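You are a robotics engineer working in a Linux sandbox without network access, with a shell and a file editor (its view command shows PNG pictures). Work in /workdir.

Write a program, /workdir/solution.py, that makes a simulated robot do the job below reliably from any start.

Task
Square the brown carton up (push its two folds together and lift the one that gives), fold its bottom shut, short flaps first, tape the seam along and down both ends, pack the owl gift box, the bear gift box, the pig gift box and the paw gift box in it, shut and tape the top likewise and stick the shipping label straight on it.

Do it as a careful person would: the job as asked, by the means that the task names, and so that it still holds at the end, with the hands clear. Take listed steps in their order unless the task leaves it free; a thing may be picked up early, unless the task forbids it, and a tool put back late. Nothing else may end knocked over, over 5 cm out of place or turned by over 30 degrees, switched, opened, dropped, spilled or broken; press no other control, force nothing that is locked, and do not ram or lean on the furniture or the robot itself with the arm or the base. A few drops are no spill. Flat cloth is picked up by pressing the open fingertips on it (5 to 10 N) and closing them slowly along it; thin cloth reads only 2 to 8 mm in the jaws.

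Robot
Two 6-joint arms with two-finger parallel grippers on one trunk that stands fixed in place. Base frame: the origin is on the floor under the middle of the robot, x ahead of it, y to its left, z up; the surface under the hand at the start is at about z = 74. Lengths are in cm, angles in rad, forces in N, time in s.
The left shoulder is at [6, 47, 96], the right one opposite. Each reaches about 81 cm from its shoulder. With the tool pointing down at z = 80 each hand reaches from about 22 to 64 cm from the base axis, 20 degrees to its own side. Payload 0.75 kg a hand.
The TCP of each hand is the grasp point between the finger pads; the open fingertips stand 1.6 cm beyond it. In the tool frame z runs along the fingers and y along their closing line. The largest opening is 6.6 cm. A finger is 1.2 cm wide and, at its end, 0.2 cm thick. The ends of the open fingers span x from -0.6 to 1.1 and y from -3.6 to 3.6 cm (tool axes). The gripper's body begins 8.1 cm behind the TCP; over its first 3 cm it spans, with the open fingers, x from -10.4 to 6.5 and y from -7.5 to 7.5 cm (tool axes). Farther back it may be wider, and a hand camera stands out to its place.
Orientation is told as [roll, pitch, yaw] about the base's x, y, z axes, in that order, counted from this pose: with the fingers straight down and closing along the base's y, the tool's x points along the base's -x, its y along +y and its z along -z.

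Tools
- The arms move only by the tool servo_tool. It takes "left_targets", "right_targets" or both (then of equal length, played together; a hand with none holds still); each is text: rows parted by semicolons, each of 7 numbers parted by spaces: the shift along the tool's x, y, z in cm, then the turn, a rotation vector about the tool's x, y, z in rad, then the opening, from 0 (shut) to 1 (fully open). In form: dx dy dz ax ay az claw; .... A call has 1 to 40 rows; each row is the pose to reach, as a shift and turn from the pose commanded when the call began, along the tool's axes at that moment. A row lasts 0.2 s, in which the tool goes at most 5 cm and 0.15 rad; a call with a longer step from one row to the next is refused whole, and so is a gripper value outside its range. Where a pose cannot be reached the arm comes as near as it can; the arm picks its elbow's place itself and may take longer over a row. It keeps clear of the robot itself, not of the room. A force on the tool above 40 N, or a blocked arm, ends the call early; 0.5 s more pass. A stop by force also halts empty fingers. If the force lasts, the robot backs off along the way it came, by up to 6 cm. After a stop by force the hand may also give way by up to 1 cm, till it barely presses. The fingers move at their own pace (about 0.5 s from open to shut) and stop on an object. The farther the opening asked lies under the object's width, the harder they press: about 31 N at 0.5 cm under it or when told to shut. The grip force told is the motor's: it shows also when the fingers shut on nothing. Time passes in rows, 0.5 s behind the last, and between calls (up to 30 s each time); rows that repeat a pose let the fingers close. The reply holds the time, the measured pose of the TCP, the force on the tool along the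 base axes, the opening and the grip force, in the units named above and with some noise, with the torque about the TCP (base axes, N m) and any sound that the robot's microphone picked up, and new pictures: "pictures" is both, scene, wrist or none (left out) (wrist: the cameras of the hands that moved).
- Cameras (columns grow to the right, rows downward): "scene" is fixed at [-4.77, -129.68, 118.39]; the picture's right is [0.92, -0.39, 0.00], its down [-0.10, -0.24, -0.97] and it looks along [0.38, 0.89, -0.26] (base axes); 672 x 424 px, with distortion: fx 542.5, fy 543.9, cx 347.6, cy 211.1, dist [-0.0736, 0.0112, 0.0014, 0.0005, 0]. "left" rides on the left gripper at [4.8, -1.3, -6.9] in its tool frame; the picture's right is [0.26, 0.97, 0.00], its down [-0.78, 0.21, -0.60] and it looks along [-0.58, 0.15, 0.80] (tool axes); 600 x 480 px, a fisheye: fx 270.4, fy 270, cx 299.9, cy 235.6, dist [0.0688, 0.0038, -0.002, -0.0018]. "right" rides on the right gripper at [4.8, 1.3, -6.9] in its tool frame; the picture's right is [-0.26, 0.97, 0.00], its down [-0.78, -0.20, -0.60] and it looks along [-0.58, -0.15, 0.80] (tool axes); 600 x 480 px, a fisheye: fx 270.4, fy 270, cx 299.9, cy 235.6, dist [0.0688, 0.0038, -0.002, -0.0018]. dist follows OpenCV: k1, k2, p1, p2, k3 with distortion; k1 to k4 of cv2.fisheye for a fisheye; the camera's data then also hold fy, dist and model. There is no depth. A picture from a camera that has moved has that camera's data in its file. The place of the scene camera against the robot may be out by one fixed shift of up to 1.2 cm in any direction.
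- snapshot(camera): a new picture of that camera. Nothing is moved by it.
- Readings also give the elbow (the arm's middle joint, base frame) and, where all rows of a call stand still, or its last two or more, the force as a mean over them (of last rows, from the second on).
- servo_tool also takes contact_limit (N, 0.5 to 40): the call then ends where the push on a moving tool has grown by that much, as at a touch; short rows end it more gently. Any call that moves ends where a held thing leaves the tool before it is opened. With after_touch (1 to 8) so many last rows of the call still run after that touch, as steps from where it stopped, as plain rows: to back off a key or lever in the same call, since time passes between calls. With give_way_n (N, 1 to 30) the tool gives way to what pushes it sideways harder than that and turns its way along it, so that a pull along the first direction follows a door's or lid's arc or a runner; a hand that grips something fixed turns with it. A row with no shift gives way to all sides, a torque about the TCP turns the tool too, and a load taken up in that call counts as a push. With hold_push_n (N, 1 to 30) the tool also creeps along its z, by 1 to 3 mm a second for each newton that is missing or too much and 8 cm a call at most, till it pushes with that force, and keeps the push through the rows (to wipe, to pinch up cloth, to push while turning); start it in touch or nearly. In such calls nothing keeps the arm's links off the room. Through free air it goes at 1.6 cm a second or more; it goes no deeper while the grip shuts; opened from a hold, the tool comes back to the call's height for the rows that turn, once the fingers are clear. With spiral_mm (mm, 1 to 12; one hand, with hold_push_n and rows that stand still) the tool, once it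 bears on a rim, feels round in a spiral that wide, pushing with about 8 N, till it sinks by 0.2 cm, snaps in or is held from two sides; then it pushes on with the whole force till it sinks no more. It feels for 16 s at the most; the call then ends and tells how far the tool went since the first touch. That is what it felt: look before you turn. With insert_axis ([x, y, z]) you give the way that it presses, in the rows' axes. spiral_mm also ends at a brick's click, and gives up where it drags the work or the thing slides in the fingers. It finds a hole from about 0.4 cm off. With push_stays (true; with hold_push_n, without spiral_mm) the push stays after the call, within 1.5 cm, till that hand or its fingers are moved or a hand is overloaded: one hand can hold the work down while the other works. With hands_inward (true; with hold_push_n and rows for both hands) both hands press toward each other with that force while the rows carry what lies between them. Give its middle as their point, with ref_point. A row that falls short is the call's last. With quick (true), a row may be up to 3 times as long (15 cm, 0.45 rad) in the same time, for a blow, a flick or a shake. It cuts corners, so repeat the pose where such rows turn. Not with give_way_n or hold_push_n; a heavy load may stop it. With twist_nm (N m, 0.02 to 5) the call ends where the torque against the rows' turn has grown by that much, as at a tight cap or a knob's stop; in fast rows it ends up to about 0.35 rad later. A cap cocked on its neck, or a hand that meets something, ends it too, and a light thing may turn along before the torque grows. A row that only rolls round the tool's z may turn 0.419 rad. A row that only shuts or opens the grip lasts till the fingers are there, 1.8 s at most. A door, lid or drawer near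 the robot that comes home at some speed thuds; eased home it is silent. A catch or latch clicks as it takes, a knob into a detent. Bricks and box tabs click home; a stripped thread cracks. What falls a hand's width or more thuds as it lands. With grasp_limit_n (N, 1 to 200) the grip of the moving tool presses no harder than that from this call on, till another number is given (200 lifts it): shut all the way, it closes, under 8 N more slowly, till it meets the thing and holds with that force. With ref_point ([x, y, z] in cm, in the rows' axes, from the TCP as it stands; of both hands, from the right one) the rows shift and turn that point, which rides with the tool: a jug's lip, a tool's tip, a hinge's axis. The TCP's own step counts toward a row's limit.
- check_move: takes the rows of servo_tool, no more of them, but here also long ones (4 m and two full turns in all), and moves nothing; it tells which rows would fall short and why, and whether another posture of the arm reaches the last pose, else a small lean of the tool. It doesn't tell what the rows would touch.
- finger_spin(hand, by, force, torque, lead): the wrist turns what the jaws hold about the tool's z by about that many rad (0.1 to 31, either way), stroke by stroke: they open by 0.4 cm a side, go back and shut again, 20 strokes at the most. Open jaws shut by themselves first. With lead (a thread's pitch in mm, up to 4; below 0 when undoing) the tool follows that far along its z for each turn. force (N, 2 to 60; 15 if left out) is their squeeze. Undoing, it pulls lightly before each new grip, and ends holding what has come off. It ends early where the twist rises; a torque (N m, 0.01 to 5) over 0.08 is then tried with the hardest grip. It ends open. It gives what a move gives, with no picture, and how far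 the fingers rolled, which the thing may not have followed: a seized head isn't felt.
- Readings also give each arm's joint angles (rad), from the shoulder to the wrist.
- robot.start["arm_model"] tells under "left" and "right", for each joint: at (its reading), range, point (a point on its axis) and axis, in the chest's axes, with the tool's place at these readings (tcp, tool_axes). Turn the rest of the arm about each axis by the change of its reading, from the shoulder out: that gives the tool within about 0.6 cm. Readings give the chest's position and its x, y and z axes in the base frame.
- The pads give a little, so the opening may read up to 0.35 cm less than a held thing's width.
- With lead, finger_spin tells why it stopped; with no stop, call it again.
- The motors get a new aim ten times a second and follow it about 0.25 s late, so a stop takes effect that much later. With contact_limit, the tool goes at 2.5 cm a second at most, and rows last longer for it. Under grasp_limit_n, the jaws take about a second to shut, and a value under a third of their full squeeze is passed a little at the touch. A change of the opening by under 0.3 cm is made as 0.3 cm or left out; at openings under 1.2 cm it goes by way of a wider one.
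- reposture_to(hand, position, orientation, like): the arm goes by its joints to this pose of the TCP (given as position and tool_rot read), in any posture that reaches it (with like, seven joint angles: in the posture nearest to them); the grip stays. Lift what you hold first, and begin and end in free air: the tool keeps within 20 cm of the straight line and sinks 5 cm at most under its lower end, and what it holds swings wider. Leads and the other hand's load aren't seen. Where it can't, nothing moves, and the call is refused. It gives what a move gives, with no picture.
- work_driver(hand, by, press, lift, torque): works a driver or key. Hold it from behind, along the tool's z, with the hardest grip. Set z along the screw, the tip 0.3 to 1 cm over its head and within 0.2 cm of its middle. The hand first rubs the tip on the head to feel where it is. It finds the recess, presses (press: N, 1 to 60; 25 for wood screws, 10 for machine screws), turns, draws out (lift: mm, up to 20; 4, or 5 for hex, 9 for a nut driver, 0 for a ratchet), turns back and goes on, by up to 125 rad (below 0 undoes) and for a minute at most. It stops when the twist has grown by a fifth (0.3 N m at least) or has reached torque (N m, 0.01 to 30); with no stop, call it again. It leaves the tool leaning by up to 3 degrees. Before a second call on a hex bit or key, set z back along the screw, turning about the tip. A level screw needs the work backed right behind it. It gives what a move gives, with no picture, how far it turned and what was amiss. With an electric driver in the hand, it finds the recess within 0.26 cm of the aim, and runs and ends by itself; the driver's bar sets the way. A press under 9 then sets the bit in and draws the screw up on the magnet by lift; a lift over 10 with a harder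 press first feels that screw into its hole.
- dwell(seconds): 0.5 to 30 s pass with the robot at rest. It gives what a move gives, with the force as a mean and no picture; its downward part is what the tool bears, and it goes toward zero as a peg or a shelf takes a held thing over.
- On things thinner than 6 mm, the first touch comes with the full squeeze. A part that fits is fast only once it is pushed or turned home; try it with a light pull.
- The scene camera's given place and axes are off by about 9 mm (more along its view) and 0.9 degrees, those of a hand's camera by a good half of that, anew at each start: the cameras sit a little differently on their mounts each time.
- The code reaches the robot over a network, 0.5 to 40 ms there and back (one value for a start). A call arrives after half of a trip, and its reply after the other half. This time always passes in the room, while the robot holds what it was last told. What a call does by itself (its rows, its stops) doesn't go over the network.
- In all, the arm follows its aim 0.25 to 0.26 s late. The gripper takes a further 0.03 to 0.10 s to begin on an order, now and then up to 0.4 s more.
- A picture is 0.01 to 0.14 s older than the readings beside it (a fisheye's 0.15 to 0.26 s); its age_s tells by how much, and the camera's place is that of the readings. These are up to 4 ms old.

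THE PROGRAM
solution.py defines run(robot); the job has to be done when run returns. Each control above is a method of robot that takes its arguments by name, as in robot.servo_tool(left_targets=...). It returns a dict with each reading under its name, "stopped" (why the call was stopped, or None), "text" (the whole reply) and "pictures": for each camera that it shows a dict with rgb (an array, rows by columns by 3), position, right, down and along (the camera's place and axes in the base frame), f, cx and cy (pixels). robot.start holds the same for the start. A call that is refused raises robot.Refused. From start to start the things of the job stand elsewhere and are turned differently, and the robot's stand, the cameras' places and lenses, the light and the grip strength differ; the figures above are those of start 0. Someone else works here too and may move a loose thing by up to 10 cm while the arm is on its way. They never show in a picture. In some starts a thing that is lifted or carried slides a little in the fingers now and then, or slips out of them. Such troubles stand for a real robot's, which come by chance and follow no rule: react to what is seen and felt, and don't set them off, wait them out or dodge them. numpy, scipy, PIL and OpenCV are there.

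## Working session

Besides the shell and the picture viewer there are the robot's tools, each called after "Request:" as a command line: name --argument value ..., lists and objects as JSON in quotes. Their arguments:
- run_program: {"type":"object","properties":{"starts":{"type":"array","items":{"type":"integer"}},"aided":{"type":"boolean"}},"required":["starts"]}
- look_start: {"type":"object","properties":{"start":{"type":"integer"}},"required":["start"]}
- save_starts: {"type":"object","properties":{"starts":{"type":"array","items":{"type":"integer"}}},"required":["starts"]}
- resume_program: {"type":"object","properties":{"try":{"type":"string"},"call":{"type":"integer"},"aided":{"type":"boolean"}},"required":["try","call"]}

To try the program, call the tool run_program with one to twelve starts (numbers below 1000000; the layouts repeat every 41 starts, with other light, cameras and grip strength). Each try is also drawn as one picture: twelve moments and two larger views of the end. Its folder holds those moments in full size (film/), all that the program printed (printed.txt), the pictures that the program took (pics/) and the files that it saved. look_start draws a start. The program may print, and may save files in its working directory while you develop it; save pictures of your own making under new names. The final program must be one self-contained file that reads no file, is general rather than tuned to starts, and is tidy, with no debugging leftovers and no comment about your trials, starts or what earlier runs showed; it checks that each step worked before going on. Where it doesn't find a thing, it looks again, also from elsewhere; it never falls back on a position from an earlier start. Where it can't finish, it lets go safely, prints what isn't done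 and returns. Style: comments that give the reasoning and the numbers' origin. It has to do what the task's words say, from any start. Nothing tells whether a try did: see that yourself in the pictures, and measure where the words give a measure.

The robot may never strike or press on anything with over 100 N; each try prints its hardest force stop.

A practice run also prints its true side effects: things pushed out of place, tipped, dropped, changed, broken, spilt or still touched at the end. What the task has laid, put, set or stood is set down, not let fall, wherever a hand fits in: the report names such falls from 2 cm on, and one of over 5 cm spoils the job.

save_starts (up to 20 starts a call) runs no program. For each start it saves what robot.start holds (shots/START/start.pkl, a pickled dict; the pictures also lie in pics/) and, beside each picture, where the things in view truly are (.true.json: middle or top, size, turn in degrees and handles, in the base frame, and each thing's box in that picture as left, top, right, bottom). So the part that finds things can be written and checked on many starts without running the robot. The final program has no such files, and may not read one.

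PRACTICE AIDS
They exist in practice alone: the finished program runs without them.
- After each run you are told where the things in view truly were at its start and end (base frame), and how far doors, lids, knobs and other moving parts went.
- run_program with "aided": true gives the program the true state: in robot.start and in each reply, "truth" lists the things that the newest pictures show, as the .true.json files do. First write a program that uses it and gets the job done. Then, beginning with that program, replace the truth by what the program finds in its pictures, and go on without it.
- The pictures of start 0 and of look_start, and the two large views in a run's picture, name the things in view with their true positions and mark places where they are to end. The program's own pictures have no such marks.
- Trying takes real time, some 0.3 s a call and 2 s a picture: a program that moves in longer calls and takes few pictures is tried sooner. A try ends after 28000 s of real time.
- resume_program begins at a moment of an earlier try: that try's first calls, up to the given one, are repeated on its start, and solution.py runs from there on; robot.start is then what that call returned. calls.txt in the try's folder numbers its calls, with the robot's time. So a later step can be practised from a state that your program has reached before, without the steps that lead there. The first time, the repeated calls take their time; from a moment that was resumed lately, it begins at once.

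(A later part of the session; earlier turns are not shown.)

```bash
cd /workdir && cat p/40_rig.py p/50_view.py
```

```text
# ==== Driving the arms ============================================================================
# The joints are springs with friction. Each is sent further than it is meant to go: by what its
# friction holds back, by what it sags, and by what a wanted push or a load bends it. The figures
# come from comparing commands with readings, in free air and pressing on the table.

FRICTION = vec(0.2, 0.63, 0.4, 0.3, 0.3, 0.3)
SAG = vec(0, 0.23, 0.11, 0, 0, 0)
STIFFNESS = vec(6000, 24000, 22000, 7800, 3700, 1040)  # N cm for each radian
JAW = 6.6
REST = {side: at(30, -38 * MIRROR[side], 106) @ pointing(20 * MIRROR[side], 0) for side in SIDES}

# A waypoint with the force that the hand is to exert there.
Push = namedtuple('Push', 'pose force')
# What a hand carries, in the hand's frame; `contact` is the point with which it pushes.
Load = namedtuple('Load', 'bulk weight balance contact', defaults=[NOTHING, 0.0, 0 * Z, 0 * Z])


class Hand:
    """One hand: where it is meant to be (`aim`), was sent (`sent`) and is read to be (`now`)."""

    def __init__(self, side, reply):
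        self.side, self.load = side, Load()
        self.read(reply)
        self.claw = min(self.width / JAW, 1.0)
        self.halt()

    def read(self, reply):
        roll, pitch, turn = np.degrees(reply[self.side + '_tool_rot'])
        self.now = at(*reply[self.side + '_position']) @ rz(turn) @ ry(pitch) @ rx(roll) @ DOWN @ TIP
        self.width = reply[self.side + '_width']

    def halt(self):
        self.aim = self.sent = self.now
        self.force, self.drag = 0 * Z, SAG / FRICTION

    @property
    def miss(self):
        return place(self.now) - place(self.aim)

    def trim(self, share):
        """Rows count from the robot's last command, which is never told. A hand that rests off
        its aim in free air shows that this lies elsewhere than thought."""
        self.sent = self.sent @ blend(at(), inv(self.aim) @ self.now, share)

    def bulk(self):
        return arm_bulk(self.side, posture(self.side, self.now)[0], self.claw, self.load.bulk)

    def commands(self, poses, forces):
        """What to send so that the hand passes through these poses with these forces."""
        joints = posture(self.side, np.array([self.aim, *poses]))[0]
        drags = []
        for step in wrap(np.diff(joints, axis=0)):
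            self.drag = np.clip(self.drag + step / 0.23, -1, 1)
            drags.append(self.drag)
        joints = joints[1:]
        points = [self.load.contact, self.load.balance]
        nudged = tip_at(self.side, joints[:, None] + np.degrees(1e-4) * np.eye(6))
        levers = (apply(nudged, points) - apply(tip_at(self.side, joints), points)[:, None]) / 1e-4
        torques = np.einsum('njk,nk->nj', levers[:, :, 0], forces)
        torques += levers[:, :, 1, 2] * self.load.weight
        joints = joints + FRICTION * drags - SAG + np.degrees(torques / STIFFNESS)
        return tip_at(self.side, np.clip(joints, JOINT_LOW, JOINT_HIGH))


class Rig:
    def __init__(self, robot, scene):
        self.robot, self.scene = robot, scene
        self.hands = {side: Hand(side, robot.start) for side in SIDES}
        self.left, self.right = self.hands.values()
        self.heard = ''
        self.random = np.random.default_rng(0)

    def take(self, reply):
        for hand in self.hands.values():
            hand.read(reply)
        self.heard += str(reply.get('heard', ''))
        return reply

    def wait(self, seconds):
        calls = int(np.ceil(seconds / 30))
        for _ in range(calls):
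            self.take(self.robot.dwell(seconds=max(seconds / calls, 0.5)))

    def send(self, commands, **limits):
        """Plays poses row by row. Tells whether a touch that was asked for ended them early."""
        for first in range(0, len(next(iter(commands.values()))), 40):
            rows = {}
            for side, poses in commands.items():
                hand, poses = self.hands[side], poses[first:first + 40]
                steps = to_steps(TIP @ inv(hand.sent) @ poses @ inv(TIP))
                rows[side + '_targets'] = '; '.join(
                    ' '.join('%.4f' % v for v in (*s[:3], *np.radians(s[3:]), hand.claw))
                    for s in steps)
                hand.sent = poses[-1]
            reply = self.take(self.robot.servo_tool(**rows, **limits))
            why = reply['stopped'] or next((key for key in reply if 'out of reach' in key), None)
            if why:
                touched = 'contact_limit' in limits and 'as much as was asked' in why
                for side in SIDES:
                    if side in commands or side + ' hand' in why:
                        self.hands[side].halt()
                expect(touched, why)
                return True
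        return False

    def move(self, ways, speed=8.0, stay=0, **limits):
        """Takes the hands straight from waypoint to waypoint, in step with each other.

        `ways` gives each hand its poses or pushes. A row lasts 0.2 s; in it a hand turns at most
        6.5 degrees and its push changes by at most 1.5 N, which bends the arm by up to 1.3 cm.
        """
        keys = {side: [Push(self.hands[side].aim, self.hands[side].force)]
                + [key if isinstance(key, Push) else Push(key, 0 * Z) for key in way]
                for side, way in ways.items()}
        poses, forces = ({side: [] for side in ways} for _ in range(2))
        for k in range(1, max(map(len, keys.values()))):
            legs = {side: (way[min(k, len(way)) - 1], way[min(k, len(way) - 1)])
                    for side, way in keys.items()}
            rows = max(max(*np.divide(apart(a.pose, b.pose), (0.2 * speed, min(0.7 * speed, 6.5))),
                           norm(b.force - a.force) / 1.5, 1) for a, b in legs.values())
            shares = np.linspace(0, 1, int(np.ceil(rows)) + 1)[1:]
            for side, (a, b) in legs.items():
                poses[side] += list(blend(a.pose, b.pose, shares))
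                forces[side] += list(a.force + np.outer(shares, b.force - a.force))
        commands = {}
        for side in ways:
            hand = self.hands[side]
            commands[side] = hand.commands(poses[side] + poses[side][-1:] * stay,
                                           np.array(forces[side] + forces[side][-1:] * stay))
            hand.aim, hand.force = keys[side][-1]
        # A trim adds to the first step, which may then be too long for one row.
        rows = max(max(np.divide(apart(self.hands[side].sent, way[0]), (4.5, 8)))
                   for side, way in commands.items())
        shares = np.linspace(0, 1, int(rows) + 2)[1:]
        return self.send({side: np.concatenate([blend(self.hands[side].sent, way[0], shares), way[1:]])
                          for side, way in commands.items()}, **limits)

    def glide(self, ways, speed=8.0):
        """A move that ends in free air, where the hands can be trimmed."""
        self.move(ways, speed)
        for side in ways:
            hand = self.hands[side]
            if max(np.divide(apart(hand.aim, hand.now), (1.5, 6))) > 1:
                hand.trim(1)
                self.move({side: [hand.aim]})
            hand.trim(0.6)

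    def grip(self, side, claw, force=200):
        """Opens or shuts the fingers and tells the width at which they stand."""
        hand = self.hands[side]
        hand.claw = claw
        self.move({side: [Push(hand.aim, hand.force)]}, stay=3 if force == 200 else 7,
                  grasp_limit_n=force)
        return hand.width

    def press(self, side, pose, force, within=2.0):
        """Presses on a surface that is thought to lie at `pose`, and tells where it does lie.

        The arm is a spring, so the force is right only once the aim is where the hand is held.
        """
        hand, along, found = self.hands[side], force / norm(force), pose
        self.move({side: [Push(pose, 0.3 * force), Push(pose, force)]}, 5)
        for _ in range(3):
            sunk = hand.miss @ along
            found = at(*sunk * along) @ found
            expect(apart(found, pose)[0] < within, f'the {side} hand met no surface where expected')
            self.move({side: [Push(found, force)]})
            if abs(hand.miss @ along) < 0.2:
                break
        return found

    def travel(self, side, goal, claw=None):
        """Takes a hand to a pose in free air, round whatever is in the way."""
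        hand = self.hands[side]
        route = self.route(hand, goal, hand.claw if claw is None else max(claw, hand.claw))
        if claw is not None:
            hand.claw = claw
        poses = []
        for first, last in zip(route, route[1:]):
            probe = tip_at(side, np.linspace(first, last, 21))
            rows = 20 * np.max(np.transpose(apart(probe[:-1], probe[1:])) / (3.4, 6.3))
            poses += list(tip_at(side, np.linspace(first, last, int(rows) + 2)[1:]))
        self.glide({side: poses}, 18)

    def route(self, hand, goal, claw):
        """Postures between which the joints can run evenly with 3 cm to spare, or near the two
        ends with as much as there is. Ways round are drawn at random, mostly with the arm raised."""
        side, load = hand.side, hand.load.bulk
        ends, span = posture(side, np.array([hand.aim, goal]))
        expect(joint_room(ends[1], span[1]) > -0.3, f'a pose is out of the {side} arm\'s reach')
        blocks, beside = self.scene.blocks(), self.hands[OTHER[side]].bulk()

        def spare(routes, samples):
            joints = np.concatenate([np.linspace(routes[:, k], routes[:, k + 1], samples, axis=1)
                                     for k in range(routes.shape[1] - 1)], 1)
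            bulk = arm_bulk(side, joints, claw, load)
            gaps = np.dstack([self.scene.gaps(bulk, blocks, bare=-1), gap_to_itself(bulk, load) + 2,
                              gap_between(bulk, beside) - 1])
            needed = 3.0
            for end in ([0], [-1]):
                gone = norm(bulk[..., :3] - bulk[:, end, :, :3]).max(-1, keepdims=True)
                needed = np.minimum(needed, gaps[:, end] + 0.15 * gone - 0.7)
            return (gaps - needed).min((1, 2))

        if spare(ends[None], 60)[0] >= 0:
            return ends
        nearest, most = None, -np.inf
        for spread in np.linspace(0.5, 2, 10):
            shares = np.sort(np.clip(self.random.uniform(-0.4, 1.4, (30, 2, 6)), 0, 1), 1)
            vias = ends[0] + shares * (ends[1] - ends[0])
            vias += spread * self.random.normal((0, -14, -6, 0, 0, 0), (6, 12, 14, 8, 12, 8), vias.shape)
            routes = np.insert(np.clip(vias, JOINT_LOW + 6, JOINT_HIGH - 6), [0, 2], ends, axis=1)
            lengths = norm(np.diff(routes, axis=1) * (2, 2, 1.5, 1, 1, 0.7)).sum(1)
            rough = spare(routes, 8)
            for i in np.argsort(lengths - 1000 * np.minimum(rough, 0))[:3]:
                fine = spare(routes[[i]], 40)[0]
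                if fine >= 0:
                    return routes[i]
                if fine > most:
                    nearest, most = routes[i], fine
        expect(most > -1.5, f'the {side} hand finds no free way')
        return nearest

    def rest(self, *sides):
        for side in sides:
            if apart(self.hands[side].aim, REST[side])[0] > 1:
                self.travel(side, REST[side], 1.0)


# ==== Seeing ======================================================================================

class View:
    """One picture and its camera, whose frame has x to the right, y down and z ahead."""

    def __init__(self, camera, picture, arms=NOTHING):
        self.camera, self.rgb = camera, np.asarray(picture['rgb'])
        u, _, vt = np.linalg.svd(np.column_stack([picture[k] for k in ('right', 'down', 'along')]))
        self.pose = at(*picture['position'])
        self.pose[:3, :3] = u @ vt
        self.focal = vec(picture['f'], picture.get('fy', picture['f']))
        self.centre = vec(picture['cx'], picture['cy'])
        # Either kind of lens as a table: a ray's angle from the axis, and its radius in the picture.
        k = vec(*picture.get('dist', [0] * 5))
        if picture.get('model') == 'fisheye':
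            self.angles = np.linspace(0, 1.5, 300)
            self.radii = self.angles * np.polyval([*k[::-1], 1], self.angles ** 2)
        else:
            self.angles = np.linspace(0, 0.95, 300)
            self.radii = np.tan(self.angles) * np.polyval([k[1], k[0], 1], np.tan(self.angles) ** 2)
        # Red and blue against green, and brightness. In logarithms, shade changes only the last.
        r, g, b = np.moveaxis(np.log(cv2.GaussianBlur(np.float32(self.rgb), (0, 0), 0.8) + 8), -1, 0)
        self.colour = np.dstack([r - g, b - g, (r + g + b) / 3])
        self.clear = ~self.hidden_by(arms)

    def project(self, points, pose=None):
        p = apply(inv(self.pose if pose is None else pose), points)
        radius = norm(p[..., :2]) + 1e-9
        scale = np.interp(np.arctan2(radius, p[..., 2]), self.angles, self.radii) / radius
        return p[..., :2] * scale[..., None] * self.focal + self.centre

    def rays(self, pixels):
        """Unit vectors through pixels, in the camera's frame."""
        flat = (pixels - self.centre) / self.focal
        radius = norm(flat)[..., None] + 1e-9
        angle = np.interp(radius, self.radii, self.angles)
        return np.concatenate([flat / radius * np.sin(angle), np.cos(angle)], -1)

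    @staticmethod
    def sample(image, pixels):
        """The image's values at these pixels, 0 outside it."""
        flat = np.float32(pixels).reshape(-1, pixels.shape[-2], 2)
        values = cv2.remap(np.asarray(image, np.float32), flat, None, cv2.INTER_LINEAR)
        return values.reshape(pixels.shape[:-1] + image.shape[2:])

    def covered_by(self, bulk):
        """The pixels that these balls cover."""
        rows, columns = self.rgb.shape[:2]
        rays = self.rays(np.dstack(np.meshgrid(np.arange(2, columns, 4), np.arange(2, rows, 4))))
        centres = apply(inv(self.pose), bulk[:, :3])
        limits = np.sqrt(np.maximum(norm(centres) ** 2 - bulk[:, 3] ** 2, 0))
        return cv2.resize(np.uint8((rays @ centres.T > limits).any(-1)), (columns, rows)) > 0

    def hidden_by(self, arms):
        """The dark pixels where the arms should be, and those beyond the lens's rim."""
        rows, columns = self.rgb.shape[:2]
        distance = norm(arms[:, :3] - place(self.pose))
        arms = balls(arms[:, :3], arms[:, 3] + 0.5 + 0.05 * distance)[distance > arms[:, 3] + 2]
        dark = self.colour[..., 2] < np.percentile(self.colour[..., 2], 70) - 0.55
        rim = self.rays(np.dstack(np.meshgrid(range(columns), range(rows))))[..., 2] < cos(60)
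        return ndimage.binary_dilation(self.covered_by(arms) & dark | rim, iterations=5, border_value=1)


def robust_fit(terms, values, guess, scale):
    """Least squares that go on from a guess and leave out the values far from it."""
    for _ in range(8):
        misses = ((values - guess) / scale).reshape(len(values), -1)
        weights = np.maximum(1 - norm(misses) ** 2, 1e-3)
        factors = np.linalg.lstsq((terms.T * weights).T, (values.T * weights).T, rcond=1e-3)[0]
        guess = terms @ factors
    return factors


def map_table(scene, views):
    """Finds the table's near edge and where foreign things stand on it.

    A cell is bare if any view shows the table's colour there. Lamps of different colours tint the
    table unevenly, so that colour is fitted as a smooth field, to the ground amid the job's things.
    """
    cells = np.dstack([*np.meshgrid(MAP_X, MAP_Y, indexing='ij'), np.full(scene.bare.shape, TABLE)])
    x, y = (cells[..., 0] - 45) / 30, cells[..., 1] / 50
    terms = np.dstack([np.ones_like(x), x, y, x * y / 3, x * x / 3, y * y / 3])
    known = np.vstack([moved(b.pose, filling(b.half + 1, 1.6)) for b in scene.blocks()])
    marks = np.array([place(b.pose) for b in scene.blocks()])
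    amid = cv2.fillConvexPoly(np.zeros(x.shape, np.uint8), cv2.convexHull(
        np.int32(2 * (marks[:, [1, 0]] - (MAP_Y[0], MAP_X[0])))), 1) > 0
    near = ndimage.distance_transform_edt(~amid) < 20
    bare, behind, other = (np.zeros(x.shape, bool) for _ in range(3))
    for view in views:
        pixels = view.project(cells)
        colour = view.sample(cv2.medianBlur(view.colour, 5), pixels)
        clear = view.sample(view.clear, pixels) > 0.99
        covered = view.sample(view.covered_by(known), pixels) > 0
        if view.camera in SIDES:  # a hand's tilt is too uncertain for flat angles
            clear &= norm(cells - place(view.pose)) < 1.7 * (view.pose[2, 3] - TABLE)
        ground = near & clear & ~covered
        if ground.sum() > 1000:
            scale = vec(0.09, 0.13, 0.6)
            off = colour - terms @ robust_fit(terms[ground], colour[ground],
                                              np.median(colour[ground], 0), scale)
            alike = (norm(off / scale) < 1) & (off[..., 2] < 0.35)
            bare |= clear & ~covered & ndimage.binary_opening(alike, iterations=2)
            other |= clear & ~covered & ~alike
            behind |= clear & covered
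    patches = ndimage.label(bare | behind | amid)[0]
    bare &= np.isin(patches, patches[amid])
    first = bare.argmax(0)
    rims = [j for j, i in enumerate(first) if other[max(i - 4, 0):i, j].any() and MAP_X[i] < 40]
    expect(len(rims) > 30, 'the near edge of the table is not seen')
    edge = MAP_X[first[rims]]
    scene.edge = robust_fit(np.vander(MAP_Y[rims], 2), edge, np.percentile(edge, 35), 5.0)
    free = bare | behind | amid | (scene.inside_edge(cells) < 3)
    free = ~ndimage.binary_opening(~free, iterations=2, border_value=1)
    scene.bare = (ndimage.distance_transform_edt(free) - ndimage.distance_transform_edt(~free)) / 2
```

```bash
cd /workdir && cat p/70_plans.py
```

```text
# ==== Planning the steps ==========================================================================
# Each planner lists the ways in which a step could be done and returns the one with most room.

PAD = at(z=0.5)  # the pads bear 0.5 cm behind the fingertips; a held thing swivels about that point
ALL_ROUND = range(-180, 180, 45)


def plan_look(scene, hand, beside, target, distance, slope, azimuth=None):
    """A pose from which the hand's camera looks down on a point at about this slope. The point is
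    put some 15 degrees from the fingers' line, where the open fingers hide nothing."""
    o = options(azimuth=range(-180, 180, 20), slope=slope - vec(0, 10, 20, 30, -10),
                off=(5, 17, 30), far=(1, 0.85, 1.2))
    paths = (at(*target) @ rz(o.azimuth) @ ry(o.slope) @ at(-distance * o.far) @ ry(o.off - 90)
             @ DOWN @ at(*-CAMERA[hand.side]))
    cost = ((o.slope - slope) / 15) ** 2 + ((o.off - 15) / 20) ** 2 + (4 * (o.far - 1)) ** 2
    cost += norm(posture(hand.side, paths)[0] - posture(hand.side, hand.aim)[0]) / 300
    if azimuth is not None:
        cost += (wrap(o.azimuth - azimuth) / 25) ** 2
    return scene.best(hand.side, paths, 1, scene.blocks(), o, cost, hand.load.bulk, beside, 3.5)


# ---- Gift boxes

def plan_take_gift(scene, name, side, lean):
    """Across a side that fits the jaws, at the box's middle, so that it hangs in balance."""
    gift = scene.things[name]
    fits = [a for a, half in ((0, gift.half[1]), (90, gift.half[0])) if 2 * half < JAW - 1]
    o = options(azimuth=[a + turn for a in fits for turn in (0, 180)],
                lean=(-25, -12, 0, 10, 20, 28, 36, 45), tilt=(0, -12, 12), along=(0, -1, 1))
    grips = rz(o.azimuth) @ at(o.along) @ pointing(0, o.lean, 0, o.tilt) @ PAD
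    cost = ((o.lean - lean) / 15) ** 2 + (o.tilt / 8) ** 2 + o.along ** 2
    return scene.best(side, gift.pose @ grips @ at(z=vec(-13, -6, 0)), 1, scene.blocks(name), o, cost,
                      enough=1.2)


def plan_park_gift(scene, name, side, grip, spots, costs):
    o = options(spot=range(len(spots)))
    paths = at(z=vec(7, 0)) @ spots[:, None] @ grip
    return scene.best(side, paths, 1, scene.blocks(name), o, costs,
                      moved(inv(grip), scene.things[name].bulk))


# Where the boxes go, long side across the seam. Two rows fill the width; the columns stay near the
# middle, because the hand's rail is 15 cm long. The longest box shares its column with the lowest.
SLOTS = {'owl': (4, -2.9), 'bear': (-4, -3.6), 'pig': (-4, 4.2), 'paw': (4, 5.0)}
PACKING_LEAN = 28  # lifts the hand's bracket over the rim, and still keeps its camera off the boxes


def plan_pack(scene, carton, name, side, mirror, grip):
    """Down near the middle, out to the slot below the rim but above the other boxes, and down.

    The box may come down a little tilted; it then stands on an edge and settles when let go.
    """
    half = vec(*GIFT_SIZES[name]) / 2 if name not in scene.things else scene.things[name].half
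    x, y = np.multiply(SLOTS[name], mirror)
    o = options(turn=(90, -90), pitch=(0, -6, 6, -14, 14, -22, 22), tilt=(0, -8, 8, -15, 15))
    attitude = rz(o.turn) @ rx(o.tilt) @ ry(o.pitch)
    floor = 1.5 * BOARD - WALL + np.abs(attitude[..., 2, :3]) @ half
    heights = floor + vec(19, 9, 5.5, 0)
    paths = carton.pose @ at(x * vec(0.7, 1, 1, 1), y * vec(0.3, 0.5, 1, 1), heights) @ attitude @ grip
    blocks = scene.blocks('carton', *GIFT_SIZES) + worked_on(carton.blocks(), 0.1)
    load = Block(carton.pose @ at(z=-WALL), vec(LENGTH, WIDTH, 4.5), 7.5)
    return scene.best(side, paths, 0.92, blocks + [load], o, (o.pitch / 12) ** 2 + (o.tilt / 20) ** 2,
                      enough=1.5)


# ---- Squaring up

def plan_drag(scene, flat, goal):
    """Open fingertips, pressed on the middle of the flat carton, slide it over the table."""
    o = options(roll=ALL_ROUND, y=(-9, -12, -15))
    track = blend(flat.pose, goal.pose, vec(0, 0, 0.33, 0.67, 1, 1))
    paths = track @ at(0, o.y, vec(6, 1.2, 1.2, 1.2, 1.2, 6)) @ pointing(o.roll, 0)
    blocks = scene.blocks('carton')
    plan = scene.best(RIGHT, paths, 1, blocks, o, np.abs(o.y + 9) / 3 + np.abs(o.roll) / 400)
    sweep = moved(track, flat.bulk)
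    gaps = scene.gaps(sweep, blocks)[:, len(FIXED) + 2:]
    spare = (gaps - np.minimum(gaps[0], 1.5)).min(initial=0)
    return tightened(plan, 2 + 2 * spare)._replace(swept=np.concatenate([plan.swept, sweep], 1))


def on_arc(angle):
    """Where the right fold is, in the flat carton's frame, when the short walls have risen so."""
    return at(0, -LENGTH - 2 * WIDTH * cos(angle), BOARD + 2 * WIDTH * sin(angle))


OVERBEND = 133  # creases spring back by some 45 degrees, and the walls' go no further than 135


def plan_square(scene, flat):
    """The ends of shut fingers against the two folds, leaning so that nothing else touches them.
    A flat pad would bear on both layers and hold them shut."""
    o = options(x=(0, -2.5, 2.5), lean=(35, 40, 46), swing=(0, -20, 20, -40, 40), roll=(90, -90))
    cost = (o.x / 3) ** 2 + (o.swing / 30) ** 2
    blocks = scene.blocks('carton')
    wall = Block(flat.pose @ at(0, LENGTH) @ rx(5) @ at(z=WIDTH), vec(DEPTH, 0.2, WIDTH), 5)
    paths = (flat.pose @ at(o.x, LENGTH + vec(2.2, 2.2, 0.3, 5, 12), vec(8, 0, 0, 6, 17))
             @ pointing(o.swing - 90, o.lean, o.roll))
    left = scene.best(LEFT, paths, 0, blocks + [wall], o, cost + ((o.lean - 42) / 15) ** 2)
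    way = np.concatenate([at(0, -LENGTH - 2 * WIDTH - 2.2, vec(8, 0)),
                          on_arc(vec(2, 30, 60, 90, 110, OVERBEND))])
    paths = flat.pose @ at(o.x) @ way @ pointing(o.swing + 90, o.lean, o.roll)
    right = scene.best(RIGHT, paths, 0, blocks, o,
                       cost + ((o.lean - 35) / 15) ** 2 + ((o.x - left.choice.x) / 3) ** 2)
    # Overbent, the left wall leans far out, and the carton may have slid 2 cm that way.
    leaning = flat.pose @ at(0, LENGTH + 2) @ rx(90 - OVERBEND) @ at(z=WIDTH)
    sweep = moved(leaning, filling((DEPTH, 0.2, WIDTH), 0.8))
    return tightened(left, scene.gaps(sweep, blocks).min()), right


def lying(flat):
    """The carton as it lies once squared, with its frame at the rim of the bottom flaps."""
    return Carton(flat.pose @ at(-WALL / 2, 0, WIDTH + BOARD) @ rz(-90) @ rx(90))


def plan_stand(scene, tube, goal):
    """The upper bottom flap is pinched close to its crease, where it hardly bends. The carton is
    tipped onto its top flaps and turned, just clear of the table."""
    o = options(roll=(0, 180), lean=(0, -10, 10, -20, 20), short=(0.8, 2.2), turn=(0, 180), lift=(3, 9))
    grip = at(0, WIDTH + BOARD / 2, o.short) @ pointing(0, o.lean, o.roll)
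    slanted = at(0, WIDTH + BOARD / 2, o.short) @ pointing(0, o.lean, o.roll, -10)  # clears the bench
    middle = tube.pose @ at(z=-WALL / 2)
    share, tipped = vec(0, 0.05, 0.15, 0.4, 0.7, 1, 1), vec(90, 60, 30, 0, 0, 0, 0)
    x, y, _ = (place(middle) + np.outer(share, place(goal.pose) - place(middle))).T
    z = TABLE + (WIDTH + BOARD) * sin(tipped) + DEPTH * cos(tipped) + o.lift * vec(1, 1, 1, 1, 1, 1, 0)
    track = (at(x, y, z) @ rz(yaw(middle) + share * wrap(yaw(goal.pose) + o.turn - yaw(middle)))
             @ rx(tipped) @ at(z=WALL / 2))
    paths = chain(tube.pose @ at(0, vec(0.5, 0), vec(11, 0)) @ slanted, track @ grip, at(z=9.5) @ track[:, -1:] @ grip)
    cost = (o.lean / 15) ** 2 + o.short / 2 + o.lift / 20
    blocks = scene.blocks('carton')
    frames = chain(np.tile(tube.pose, (1, 2, 1, 1)), track, track[:, -1:])
    sweeps = moved(track, tube.bulk)
    cost = cost[:, 0] + np.maximum(2 - scene.gaps(sweeps, blocks).min((1, 2)), 0) ** 2
    flap = Block(frames @ tube.parts[3].pose @ at(z=-1.5), tube.parts[3].half, 9)
    return scene.best(RIGHT, paths, 0.9, blocks + [flap], o, cost)


# ---- Flaps

def plan_bend(scene, carton, pair, angle):
    """Both hands at once push opposite flaps round their creases, so that the light carton stays
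    where it is. The fingertips go nearer to the crease as the flap turns in, not to run off it."""
    inward = angle > 0
    flaps = carton.flaps[list(pair)]
    first = min(flaps.min(), 60) - 25 if inward else flaps.max() + 28
    angles = np.r_[first, np.linspace(first, angle, 9)]
    radii = np.interp(np.abs(angles), (45, 90, 130), (6.3, 5.3, 4.8))
    heights = np.r_[max(FLAP * cos(flaps).max() + 3, 7), (radii * cos(angles))[1:]]
    # Past 90 degrees a finger that leans more would bear on the rim.
    lean = 10 if not inward else 42 if angle <= 90 else 20
    o = options(lean=lean + vec(0, -12, 8), tilt=(0, -15, 15, -28, 28, -40, 40), roll=ALL_ROUND)
    cost = ((o.lean - lean) / 15) ** 2 + (o.tilt / 35) ** 2 + (o.roll % 90) / 200
    way = at(radii * sin(angles), 0, heights) @ pointing(0, o.lean, o.roll, o.tilt)
    panels = [block for i, block in enumerate(carton.blocks()) if i not in pair]
    blocks = scene.blocks('carton') + worked_on(panels, 3)
    creases = carton.pose @ carton.creases[list(pair)]
    if norm(place(creases[0]) - SHOULDER[LEFT]) - norm(place(creases[0]) - SHOULDER[RIGHT]) > \
            norm(place(creases[1]) - SHOULDER[LEFT]) - norm(place(creases[1]) - SHOULDER[RIGHT]):
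        creases = creases[::-1]
    return best_pair(*(scene.ranked(side, crease @ way, 0, blocks, o, cost, enough=1.5, count=8)
                       for side, crease in zip(SIDES, creases)))


def plan_slide(scene, carton, goal):
    """One flap is pinched down to its crease, and the carton is led over the table by it."""
    standing = [i for i in range(4) if abs(carton.flaps[i]) < 55]
    expect(standing, 'no flap stands up to lead the carton by')
    o = options(flap=standing, roll=(90, -90), tilt=(0, -15, 15), short=(0.8, 2.5))
    flap = o.flap.astype(int)
    share = vec(0, 0, 0.25, 0.5, 0.75, 1, 1)
    track = (at(*np.outer(place(goal.pose) - place(carton.pose), share)) @ carton.pose
             @ rz(share * wrap(yaw(goal.pose) - yaw(carton.pose), 180)))
    creases = track @ carton.creases[flap] @ ry(carton.flaps[flap])
    paths = creases @ at(z=o.short + vec(10, 0, 0, 0, 0, 0, 10)) @ pointing(0, 0, o.roll, o.tilt)
    cost = (o.tilt / 20) ** 2 + o.short / 2 + (carton.flaps[flap] / 40) ** 2
    edge = Block(creases @ at(z=FLAP / 2 - 1.5), vec(0.2, WIDTH, FLAP / 2), 9)
    return scene.best(RIGHT, paths, 0.6, scene.blocks('carton') + [edge], o, cost)


# ---- Taping

GUN_HANG = 48  # by about so much the gun swivels in the fingers once it is lifted


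def gun_grip(hang):
    """The hand in the gun's frame: at the front of the handle, which is nearest to its balance,
    and with the camera toward the nose, so that the handle has room to swivel up."""
    return at(4.85) @ pointing(0, hang, 180) @ PAD


def gun_at(x, z, tilt, y=0.0):
    """The gun in the carton's frame, with its roller at x, y, z and its handle `tilt` ahead."""
    return at(x, y, z) @ ry(90 + tilt) @ rx(-90) @ at(*-Gun.ROLLER)


def plan_take_gun(scene, gun):
    """The wrist's end stop may be in the way; a grip a little askew just turns the gun."""
    o = options(askew=(0, -4, 4, -8, 8, -12, 12), hang=(0, 10, -10, 25))
    paths = gun.pose @ at(4.85, 0, vec(13, 5, 0)) @ rz(o.askew) @ at(-4.85) @ gun_grip(o.hang)
    return scene.best(RIGHT, paths, 0.8, scene.blocks('gun'), o,
                      (o.askew / 10) ** 2 + (o.hang / 15) ** 2, enough=1)


# The roller's way: x, z, the gun's tilt, and the push along x and z. The roller's radius is 1.25.
# Tape sticks under about 4 N. At the far corner the roller goes wide and without a push, because it
# would catch in the step between the flaps and the wall.
ON_WALL, ON_TOP, TAPE_DOWN = LENGTH + BOARD + 1.25, BOARD / 2 + 1.25, -4.8
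TAPE_START = vec((-16, TAPE_DOWN, -40, 0, 0), (-ON_WALL - 1.5, TAPE_DOWN, -40, 0, 0),
                 (-ON_WALL, TAPE_DOWN, -40, 5, 0))
TAPE_UP = vec((-ON_WALL, 0.2, -40, 5.5, 1), (-12.2, 1.1, -35, 4, -3), (-11.3, ON_TOP, -25, 1.5, -7),
              (-9, ON_TOP, -10, 1.5, -12))
TAPE_HALF = vec((-3, ON_TOP, 0, 2, -13),)
TAPE_ON = vec((5, ON_TOP, 15, 2, -13), (10, ON_TOP, 35, 2, -12))
TAPE_OVER = vec((12, ON_TOP, 40, 1, -9), (13, ON_TOP, 45, 0, -4), (14.3, 0.9, 62, 0, 0),
                (14.3, -1.5, 62, 0, 0), (ON_WALL, -1.5, 62, -7, 0))
TAPE_END = vec((ON_WALL, TAPE_DOWN - 0.3, 62, -7, -1),)
TAPE_CUT = vec(*[(ON_WALL, TAPE_DOWN - 0.3, tilt, -4.5, 0) for tilt in (48, 40, 32, 24)])
TAPE_OFF = vec((17, TAPE_DOWN, 35, 0, 0), (16, 8, 10, 0, 0))


def plan_hold(scene, carton):
    """The left hand's two holds: open, with a finger on each long flap and its camera looking
    along the seam; and, once the tape holds the flaps, shut and beside the gun's way."""
    shut = carton.with_flaps(range(4), 90)
    blocks = scene.blocks('carton', 'gun') + worked_on(shut.blocks(), 5)
    o = options(azimuth=(150, 160, 170, 180), lean=(28, 35, 42, 48))
    paths = carton.pose @ at(6, 0, vec(10, 0.3)) @ pointing(o.azimuth, o.lean)
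    both = scene.best(LEFT, paths, 1, blocks, o, ((o.azimuth - 170) / 25) ** 2 + ((o.lean - 35) / 15) ** 2)
    o = options(azimuth=(95, 110, 125, 140), lean=(40, 47), x=(1, 3))
    paths = carton.pose @ at(o.x, -5.8, vec(5, 0.4)) @ pointing(o.azimuth, o.lean)
    return both, scene.best(LEFT, paths, 0, blocks, o, ((o.azimuth - 110) / 25) ** 2 + o.x / 5 - o.lean / 50 + 1)


def plan_tape(scene, carton, grip, holds):
    halves = (np.vstack([TAPE_START, TAPE_UP, TAPE_HALF]),
              np.vstack([TAPE_ON, TAPE_OVER, TAPE_END, TAPE_CUT, TAPE_OFF]))
    path = carton.pose @ gun_at(*np.vstack(halves).T[:3]) @ grip
    beside = np.repeat([hold.swept[-1] for hold in holds], [len(half) for half in halves], 0)
    return scene.best(RIGHT, path[None], 0.3, scene.blocks('carton', 'gun'), options(only=[0]),
                      load=moved(inv(grip), Gun.bulk), beside=beside, enough=1.5)


# ---- Turning over

def plan_steady(scene, carton):
    """The left fingertips on the taped end, to pin the carton while the right ones push in."""
    o = options(azimuth=range(140, 260, 20), lean=(10, 20, 30, 40), x=(1, 3))
    paths = carton.pose @ at(o.x, 5.5, vec(8, 0.4)) @ pointing(o.azimuth, o.lean)
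    return scene.best(LEFT, paths, 0, scene.blocks('carton'), o, (o.lean / 40) ** 2 + o.x / 5)


def plan_turn_over(scene, carton, goal):
    """A shut carton offers only one grip: the side edge of a long flap at its open end. One finger
    nudges the short flap in to get behind it. The carton is rolled over about the seam with that
    flap passing over the top. The hand then points upward, which the table doesn't allow, so the
    carton is set on its far edge and laid down while the flap swivels in the fingers."""
    o = options(pitch=(28, 34), level=(2, 8), high=(20, 23), late=(0, 1), flap=(1, -1))
    half = carton.height / 2
    start = carton.pose @ at(z=-half)

    def grip(pitch, out=0.0):
        return (at(1.8 - LENGTH - out, o.flap * (WIDTH + BOARD / 2), 3.7 - half)
                @ pointing(0, 90 - pitch) @ PAD)

    tilts = (o.pitch + o.level) * vec(1, 0.75, 0.5, 0.25, 0)
    landing = (goal.pose @ at(LENGTH + 0.2, 0, -goal.height) @ ry(tilts)
               @ at(-LENGTH - 0.2, 0, half + BOARD / 2) @ rx(180))
    rolled = np.linspace(0, 1, 9)
    share = np.where(o.late, rolled ** 2, rolled)
    first, last = place(start) + 8 * Z, place(landing[:, :1]) + 4 * Z
    x, y, z = np.moveaxis(first + share[..., None] * (last - first), -1, 0)
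    z = z + (TABLE + o.high - z) * sin(180 * rolled)
    track = (at(x, y, z) @ rz(yaw(start) + share * wrap(yaw(goal.pose) - yaw(start)))
             @ ry(tilts[:, :1] * np.maximum(2 * rolled - 1, 0)) @ rx(180 * o.flap * rolled))
    paths = chain(start @ at(z=vec(10, 0, 0)) @ grip(o.pitch, vec(5, 4, 0)), track @ grip(o.pitch),
                  landing @ grip(tilts - o.level),
                  at(z=vec(0, 10)) @ landing[:, -1:] @ grip(-o.level, 5))
    blocks = scene.blocks('carton')
    gaps = scene.gaps(moved(track, balls(carton.bulk[:, :3] + half * Z, 2.5)), blocks, bare=-1)
    cost = (o.pitch - 28) / 10 + (o.high - 20) / 20 + o.level / 20 + (o.flap < 0)
    cost = cost[:, 0] + np.maximum(2.5 - gaps.min((1, 2)), 0) ** 2
    return scene.best(RIGHT, paths, 0.5, blocks, o, cost)


# ---- The label

LABEL_BITE = 1.6  # of the 2.4 cm that overhang the feeder


def plan_take_label(scene, feeder):
    """By the faces of its free end, with the hand as level as its bulk allows; then back and up."""
    o = options(roll=(90, -90), askew=(0, -10, 10, -20, 20, -30, 30), lean=(70, 62))
    paths = (feeder.pose @ at(LABEL_BITE) @ rz(o.askew)
             @ at(vec(-6, -3.5, 0, -2, -5, -6), 0, vec(5, -0.4, -0.4, 0, 2, 14))
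             @ pointing(0, o.lean, o.roll))
    return scene.best(LEFT, paths, 0.5, scene.blocks('feeder'), o,
                      (o.askew / 15) ** 2 + (70 - o.lean) / 8)


def plan_stick_label(scene, carton, taken):
    """On one half of the top, along the seam, as the leaflet shows. The far end hangs lower and
    sticks first. The right fingertips then pin the label, since its glue clings to the left ones,
    and pat it down all over."""
    blocks = scene.blocks('carton') + worked_on(carton.with_flaps(range(4), 90).blocks(), 9)
    o = options(half=(3.8, -3.8))
    paths = (carton.pose @ at(Feeder.LABEL_LENGTH / 2 - LABEL_BITE, o.half) @ rz(180 + taken.askew)
             @ at(vec(-0.5, 0, 0, -3, -5, -8), 0, vec(7, 3, 0.8, 0.8, 1.5, 7))
             @ pointing(0, np.minimum(taken.lean, vec(70, 68, 65, 65, 65, 65)), taken.roll))
    left = scene.best(LEFT, paths, 0.2, blocks, o)
    middle = carton.pose @ at(0, left.choice.half, 0.4)
    o = options(azimuth=range(-90, 91, 30), lean=(10, 25), roll=(0, 180))
    paths = middle @ at(0.5, 0, vec(6, 0)) @ pointing(o.azimuth, o.lean, o.roll)
    return left, scene.best(RIGHT, paths, 0, blocks, o, o.lean / 50, beside=left.swept[2], enough=1.5)


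# ---- Where each step is done

SHORT_FOLD, LONG_FOLD = 128, 90  # a crease that is held for a minute springs back by 36 degrees
SPLAY, SPLAYED = {SHORT: -45, LONG: -85}, (-15, -15, -40, -40)


def cheapest(candidates, planner):
    """Of (cost, value) pairs, the value for which the planner's plans add least, with these."""
    lowest, choice = np.inf, None
    for cost, value in sorted(candidates, key=lambda candidate: candidate[0]):
        plans, more = [], iter(planner(value))
        while cost < lowest - 0.3:
            plan = next(more, None)
            if plan is None:
                lowest, choice = cost, (value, plans)
            else:
                plans.append(plan)
                cost += plan.cost
    expect(choice, 'there is no room for the carton on the table')
    return choice


def carton_spots(scene, carton, xs, ys, azimuths, inside):
    """Places where the carton stands clear, with its middle at least `inside` the table's edge."""
    for x, y, azimuth in lattice(xs, ys, azimuths):
        spot = carton.standing(x, y, azimuth)
        room = scene.gaps(moved(spot.pose, spot.bulk), scene.blocks('carton')).min()
        margin = scene.inside_edge(place(spot.pose)) - inside
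        if room > 1 and margin > 0:
            yield max(4 - room, 0) ** 2 / 3 + max(4 - margin, 0) ** 2 / 8, spot


def taping_plans(scene, carton):
    holds = plan_hold(scene, carton)
    yield from holds
    for hang in (GUN_HANG - 8, GUN_HANG + 7):
        yield plan_tape(scene, carton, gun_grip(hang), holds)


def closing_plans(scene, carton):
    yield from taping_plans(scene, carton)
    yield from plan_bend(scene, carton.with_flaps(SHORT, 90), LONG, LONG_FOLD)
    yield from plan_bend(scene, carton, SHORT, SHORT_FOLD)


def upright_at(carton, flaps):
    return Carton(None, flaps, floored=True).standing(*place(carton.pose)[:2], yaw(carton.pose))


def choose_taping_spot(scene):
    """The gun gets round both ends only if the seam runs from the far right to the near left."""
    def plans(carton):
        yield from taping_plans(scene, upright_at(carton, SPLAYED))
        shut = carton.with_flaps(range(4), 90)
        x, y, _ = place(carton.pose)
        yield plan_turn_over(scene, shut, upright_at(carton, SPLAYED).standing(x, y + 6, 105))
        yield plan_steady(scene, shut)
        yield from closing_plans(scene, carton)

    spots = carton_spots(scene, Carton(None), range(32, 49, 2), range(-26, -3, 2), (127, 135, 143, 151), 7.5)
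    return cheapest([(cost + (norm(place(spot.pose) - SHOULDER[RIGHT]) / 4 - 11.7) ** 2 / 4, spot)
                     for cost, spot in spots], plans)


def packing_plans(scene, carton, side, mirror):
    for name in ('paw', 'pig', 'owl', 'bear'):
        yield plan_pack(scene, carton, name, side, mirror, pointing(0, PACKING_LEAN) @ PAD)


def choose_packing_spot(scene, taping, side=LEFT):
    """Near enough to the left arm, and where the right one can set the carton down and fetch it."""
    def plans(carton):
        yield from packing_plans(scene, carton, side, (1, 1))
        yield plan_turn_over(scene, taping.with_flaps(range(4), 90), carton)
        yield plan_slide(scene, carton, upright_at(taping, SPLAYED))
        for pair in (LONG, SHORT):
            yield from plan_bend(scene, carton.with_flaps(pair, 0), pair, SPLAY[pair])

    return cheapest(carton_spots(scene, upright_at(taping, SPLAYED), range(28, 47, 2), range(-18, 13, 2),
                                 (85, 95, 105, 115, 125, 135), 5.5), plans)


def choose_squaring_spot(scene, flat, taping):
    """Where the carton lies, or else the nearest place with room for both hands at its folds."""
    def plans(spot):
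        yield from plan_square(scene, spot)
        yield plan_stand(scene, lying(Flat(spot.pose @ at(0, 2))), taping)
        if spot is not flat:
            yield plan_drag(scene, flat, spot)

    spots = [(0, flat)]
    for x, y, turn in lattice(range(-15, 7, 3), range(-12, 19, 3), (0, -12, 12, -24, 24)):
        middle = at(x, y) @ flat.pose @ Flat.MIDDLE @ rz(turn)
        ends = apply(middle, [(0, -LENGTH - WIDTH - 3, 0), (0, LENGTH + WIDTH + 3, 0)])
        if scene.inside_edge(ends).min() > 7:
            spots.append((6 + np.hypot(x, y) / 8 + abs(turn) / 15, Flat(middle @ inv(Flat.MIDDLE))))
    return cheapest(spots, plans)
```

```bash
cd /workdir && cat d2.py truth.py ed.py tmp/pl.py; ls; ls exp src | head -90; ls runs 2>/dev/null | tail -5
```

```text
import pickle, glob, json, sys, os, time
from PIL import Image
for _f in sorted(glob.glob('/workdir/p/[1-8]*.py')): exec(compile(open(_f).read(), _f, 'exec'))
np.set_printoptions(suppress=True, linewidth=200, precision=2)
def rdir(n=None):
    return sorted(glob.glob('/workdir/runs/*'))[-1] if n is None else glob.glob('/workdir/runs/%03d_*' % int(n))[0]
def picture(f):
    d = json.load(open(f[:-4] + '.json')); d['rgb'] = np.array(Image.open(f).convert('RGB')); return d
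def load(f): return View(f[:-4].split('_')[-1], picture(f))
def shot(n):
    T = {}
    for f in glob.glob(f'/workdir/shots/{n}/pics/*.true.json'):
        for t in json.load(open(f))['things']: T[t['name']] = t
    return pickle.load(open(f'/workdir/shots/{n}/start.pkl', 'rb')), T
def sheet(ims, cols=3, w=600, names=None, out='/workdir/tmp/a.png'):
    o = []
    for k, im in enumerate(ims):
        name = str(names[k]) if names else ''
        if isinstance(im, str):
            name = name or os.path.basename(im)[:-4]
            f = im; im = np.array(Image.open(im).convert('RGB'))
            if f.endswith('left.png') or f.endswith('right.png'): im = im[::-1, ::-1]
        if im.ndim == 2: im = np.dstack([np.uint8(np.clip(im * 255., 0, 255))] * 3)
        im = cv2.resize(np.ascontiguousarray(im), (w, int(im.shape[0] * w / im.shape[1])), interpolation=cv2.INTER_AREA if w < im.shape[1] else cv2.INTER_CUBIC)
        cv2.putText(im, name, (4, 14), 0, 0.45, (255, 255, 0), 1, cv2.LINE_AA)
        o.append(im)
    rows = [o[i:i + cols] for i in range(0, len(o), cols)]
    hs = [max(i.shape[0] for i in r) for r in rows]
    W = np.zeros((sum(hs), w * min(cols, len(o)), 3), np.uint8); y = 0
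    for r, h in zip(rows, hs):
        for k, im in enumerate(r): W[y:y + im.shape[0], k * w:(k + 1) * w] = im
        y += h
    Image.fromarray(W).save(out)
exec(open('/workdir/truth.py').read())
def start_views(S):
    arms = np.vstack([Hand(s, S).bulk() for s in SIDES])
    return [View(c, S['pictures'][c], arms) for c in ('left', 'right', 'scene')]
def start_scene(n):
    f = f'/workdir/tmp/scene{n}.pkl'
    S, T = shot(n); sc = Scene()
    for k in (*GIFT_SIZES, 'feeder', 'flat'): sc.things[k.replace('flat', 'carton')] = true_thing(T, k)
    if os.path.exists(f):
        G, sc.edge, sc.bare = pickle.load(open(f, 'rb')); sc.things['gun'] = Gun(G); return S, sc
    V = start_views(S); v = V[2]
    # register the scene camera by the true boxes' pixels, then find the gun by its red parts
    red = np.float32((v.colour[..., 0] > .65) & (v.colour[..., 1] > -.35))
    o = options(x=np.arange(20, 62, .7), y=np.arange(-80, -32, .7), a=np.arange(-30, 46, 3))
    P = np.vstack([lattice(np.linspace(-5.7, 6, 9), (-.9, .9), (-1.3, 1.5)), Gun.HUB + place(rz(np.arange(0, 360, 15)) @ at(3.3, 0, 2.8))])
    G = (at(o.x, o.y, 76.9) @ rz(o.a))[:, 0]
    s = np.concatenate([v.sample(cv2.GaussianBlur(red, (0, 0), 1.5), v.project(apply(g, P))).mean(1) for g in np.array_split(G, 8)])
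    sc.things['gun'] = Gun(G[s.argmax()])
    map_table(sc, V)
    pickle.dump((G[s.argmax()], sc.edge, sc.bare), open(f, 'wb'))
    return S, sc
def draw(sc, extra=(), dots=None, k=2):
    im = np.dstack([np.where(sc.bare > 0, 255, 170)] * 3).astype(np.uint8)
    im[MAP_X[:, None] < np.polyval(sc.edge, MAP_Y)] = (200, 220, 255)
    im = cv2.resize(im[::-1, ::-1].copy(), None, fx=k / 2, fy=k / 2, interpolation=cv2.INTER_NEAREST)
    px = lambda P: np.int32(np.c_[(MAP_Y[-1] - P[:, 1]), (MAP_X[-1] - P[:, 0])] * k)
    if dots is not None:
        for p in px(dots): cv2.circle(im, tuple(map(int, p)), 0, (255, 120, 255))
    for col, bl in [((0, 0, 0), sc.blocks())] + [(c, t.blocks()) for c, t in zip([(255, 0, 0), (0, 160, 0), (0, 0, 255), (200, 120, 0)], extra)]:
        for b in bl: cv2.polylines(im, [cv2.convexHull(px(apply(b.pose, lattice(*[(-h, h) for h in b.half]))))], True, col, 1)
    return im
def true_thing(T, name, guess=None):
    """The true Thing from a dict of truth entries, or None."""
    from scipy.optimize import least_squares
    def unit(v): return np.asarray(v, float) / norm(np.asarray(v, float))
    if name in GIFT_SIZES:
        t = T.get(name + ' gift box')
        return t and Gift(at(*t['centre']) @ rz(t['yaw']), t['size'])
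    if name == 'feeder':
        t = T.get('shipping label')
        return t and Feeder(at(*t['centre']) @ rz(t['yaw'] + 90) @ at(-5.7))
    if name == 'gun':
        t = T.get('red tape gun')
        if not t: return None
        if t['tilt'] < 3: return Gun(at(*t['centre'][:2], 76.9) @ rz(t['yaw']) @ at(-9.33, -1.73))
        def res(p):
            G = guess.pose @ from_steps(p); u = G[:3, 0]
            return np.r_[(place(G) - t['handles'][0]) / .03, (place(G @ at(9.33, 1.73)) - t['centre']) / .03, (np.degrees(np.arccos(np.clip(G[2, 2], -1, 1))) - t['tilt']) / .3, wrap(yaw(G) - t['yaw']) / .3 * min(1, 8 * np.hypot(*u[:2]))]
        return Gun(guess.pose @ from_steps(least_squares(res, np.zeros(6)).x))
    if name == 'flat':
        t = T.get('brown carton inside')
        if not t: return None
        a = t['yaw'] + 90
        w = T.get('brown carton back wall')
        if w: d = np.subtract(w['centre'], w['pivot']); a = (a + atan2(d[1], d[0]) - 90) / 2
        return Flat(at(*t['top'][:2], 74) @ rz(a) @ at(4.5))
    if name == 'carton':
        W = {s: T.get(f'brown carton {s} wall') for s in ('left', 'right', 'back')}
        s = 'right' if W['right'] else 'left'
        w = W[s]
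        if not w: return None
        th = w['now']; x = -unit(w['axis']); d = unit(np.subtract(w['centre'], w['pivot']))
        y = -Rotation.from_rotvec(x * np.radians(th + (-1.25 if s == 'right' else 1.25))).apply(d)
        if W['left'] and W['right']: y = unit(np.subtract(W['left']['pivot'], W['right']['pivot']))
        z = unit(np.cross(x, y)); y = np.cross(z, x)
        mid = np.array(w['pivot']) + (11 if s == 'right' else -11) * y + 8 * (-cos(th) * y + sin(th) * z)
        end = 'top' if guess.floored else 'bottom'
        kz = x if guess.floored else -x
        kx = y if y @ guess.pose[:3, 0] > 0 else -y
        K = at(*mid + 5.05 * kz); K[:3, :3] = np.column_stack([kx, np.cross(kz, kx), kz])
        names = (['left', 'right'] if kx @ y > 0 else ['right', 'left']) + (['front', 'back'] if K[:3, 1] @ z > 0 else ['back', 'front'])
        flaps = [T.get(f'brown carton {n} {end} flap', {'now': g})['now'] for n, g in zip(names, guess.flaps)]
        e = K[:3, :3].T @ (-cos(th) * y + sin(th) * z)
        return Carton(K, flaps, guess.floored, wrap(atan2(e[1], e[0]) - 90, 180))
_ranked = Scene.ranked
def ranked(self, side, paths, claw, blocks, choices, cost=0.0, load=NOTHING, beside=NOTHING, enough=2.0, count=1):
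    import sys
    plans = _ranked(self, side, paths, claw, blocks, choices, cost, load, beside, enough, count)
    fr = sys._getframe(1)
    while fr and not fr.f_code.co_name.startswith('plan_'): fr = fr.f_back
    name = fr.f_code.co_name[5:] if fr else '?'
    for p in plans:
        def why(p=p):
            q, span = posture(side, p.path); r = []
            J = np.minimum(q - JOINT_LOW, JOINT_HIGH - q) / 4; i, j = np.unravel_index(J.argmin(), J.shape); r.append((J.min(), f'q{j + 1}@{i}'))
            r.append(((REACH - span).min(), f'reach@{span.argmax()}'))
            if np.abs(np.diff(q, axis=0)).max(initial=0) > 120: r.append((-9, 'jump'))
            bl = [b for b in blocks if b.pose.ndim < 4]
            g = np.stack([self.gaps(p.swept[:, [k]], bl) for k in range(p.swept.shape[1])]); k, i, j = np.unravel_index(g.argmin(), g.shape)
            part = 'arm' if k < 13 else 'finger' if k < 35 else 'cam' if k == 35 else 'rail' if k < 46 else 'body' if k < 52 else 'dummy' if k < 55 else 'load'
            what = ['foreign', 'table', 'bench', 'post', 'foot', 'foot'][j] if j < 6 else 'x'.join('%.0f' % (2 * h) for h in bl[j - 6].half)
            r.append((g.min(), f'{part}-{what}@{i}'))
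            r.append((gap_to_itself(p.swept, load).min(), 'self')); g = gap_between(p.swept, beside); r.append((g.min(), f'beside@{g.argmin()}'))
            return min(r)
        p.choice._why = why; p.choice._name = name
    return plans
Scene.ranked = ranked
def tell(p, opts=True):
    r, w = p.choice._why()
    return f"{p.choice._name}/{p.side[0]} {p.room:.1f} {w if r < p.room + .01 else 'other'}" + (' ' + ' '.join(f'{k[:4]}={v:g}' for k, v in vars(p.choice).items() if k[0] != '_') if opts else '')
def sub(f, *pairs):
    import glob
    f = glob.glob(f'/workdir/p/{f}*.py')[0] if f[0].isdigit() else f
    s = open(f).read()
    for a, b in zip(pairs[::2], pairs[1::2]):
        if s.count(a) != 1: print('!! %d matches in %s: %s' % (s.count(a), f, a[:70]))
        else: s = s.replace(a, b)
    open(f, 'w').write(s)
exec(open('/workdir/d2.py').read())
def one(n):
    S,sc=start_scene(n); sc.bare[np.ix_(MAP_X<70,MAP_Y<-42)]=20
    e=sc.without(*GIFT_SIZES); t=time.time(); out=f'{n} '
    f=lambda th,ps: '(%d,%d,%d) '%(*place(th.pose)[:2].round(),round(yaw(th.pose)))+', '.join(tell(p,0) for p in ps if p.room<LIM and 'finger-0x16x18' not in tell(p,0))+' | '
    try:
        T,a=choose_taping_spot(e); out+='T'+f(T,a)
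        P,b=choose_packing_spot(e,T); out+='P'+f(P,b)
        P,b2=choose_packing_spot(e,T,RIGHT); out+='PR'+f(P,b2); b+=b2
        F,c=choose_squaring_spot(e,e.things['carton'],T); out+=('F' if F is e.things['carton'] else 'DRAG%.0f/%.0f'%apart(F.pose,e.things['carton'].pose))+f(F,c)
        l=plan_take_label(e.without('carton'),e.things['feeder']); d=[l,*plan_stick_label(e,upright_at(T,SPLAYED),l.choice),plan_take_gun(e.without('carton'),e.things['gun'])]
        out+=', '.join(tell(p,0) for p in d if p.room<LIM)
        if len(ns)==1: out+='\n'+'\n'.join(tell(p) for p in a+b+c+d if p.room<1.5)
    except Trouble as x: out+=str(x)
    return out+' %.0fs'%(time.time()-t)
ns=eval(sys.argv[1]); LIM=float(sys.argv[2])
from multiprocessing import Pool
for o in Pool(2).imap(one,ns): print(o,flush=True)
__pycache__
d2.py
dev.py
dry.py
ed.py
exp
mk.sh
o.sh
o2.sh
p
pics
runs
shots
solution.py
src
start0
tmp
truth.py
exp:
e1.py
e10.py
e11.py
e12.py
e13.py
e14.py
e15.py
e16.py
e17.py
e18.py
e19.py
e2.py
e20.py
e21.py
e22.py
e23.py
e24.py
e25.py
e26.py
e27.py
e28.py
e29.py
e3.py
e30.py
e31.py
e32.py
e33.py
e34.py
e35.py
e36.py
e37.py
e38.py
e39.py
e4.py
e40.py
e41.py
e42.py
e43.py
e44.py
e45.py
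e46.py
e47.py
e48.py
e49.py
e5.py
e50.py
e6.py
e7.py
e8.py
e9.py

src:
a_base.py
b_rig0.py
056_start16
057_start16
058_start16
059_start16
060_start16
```

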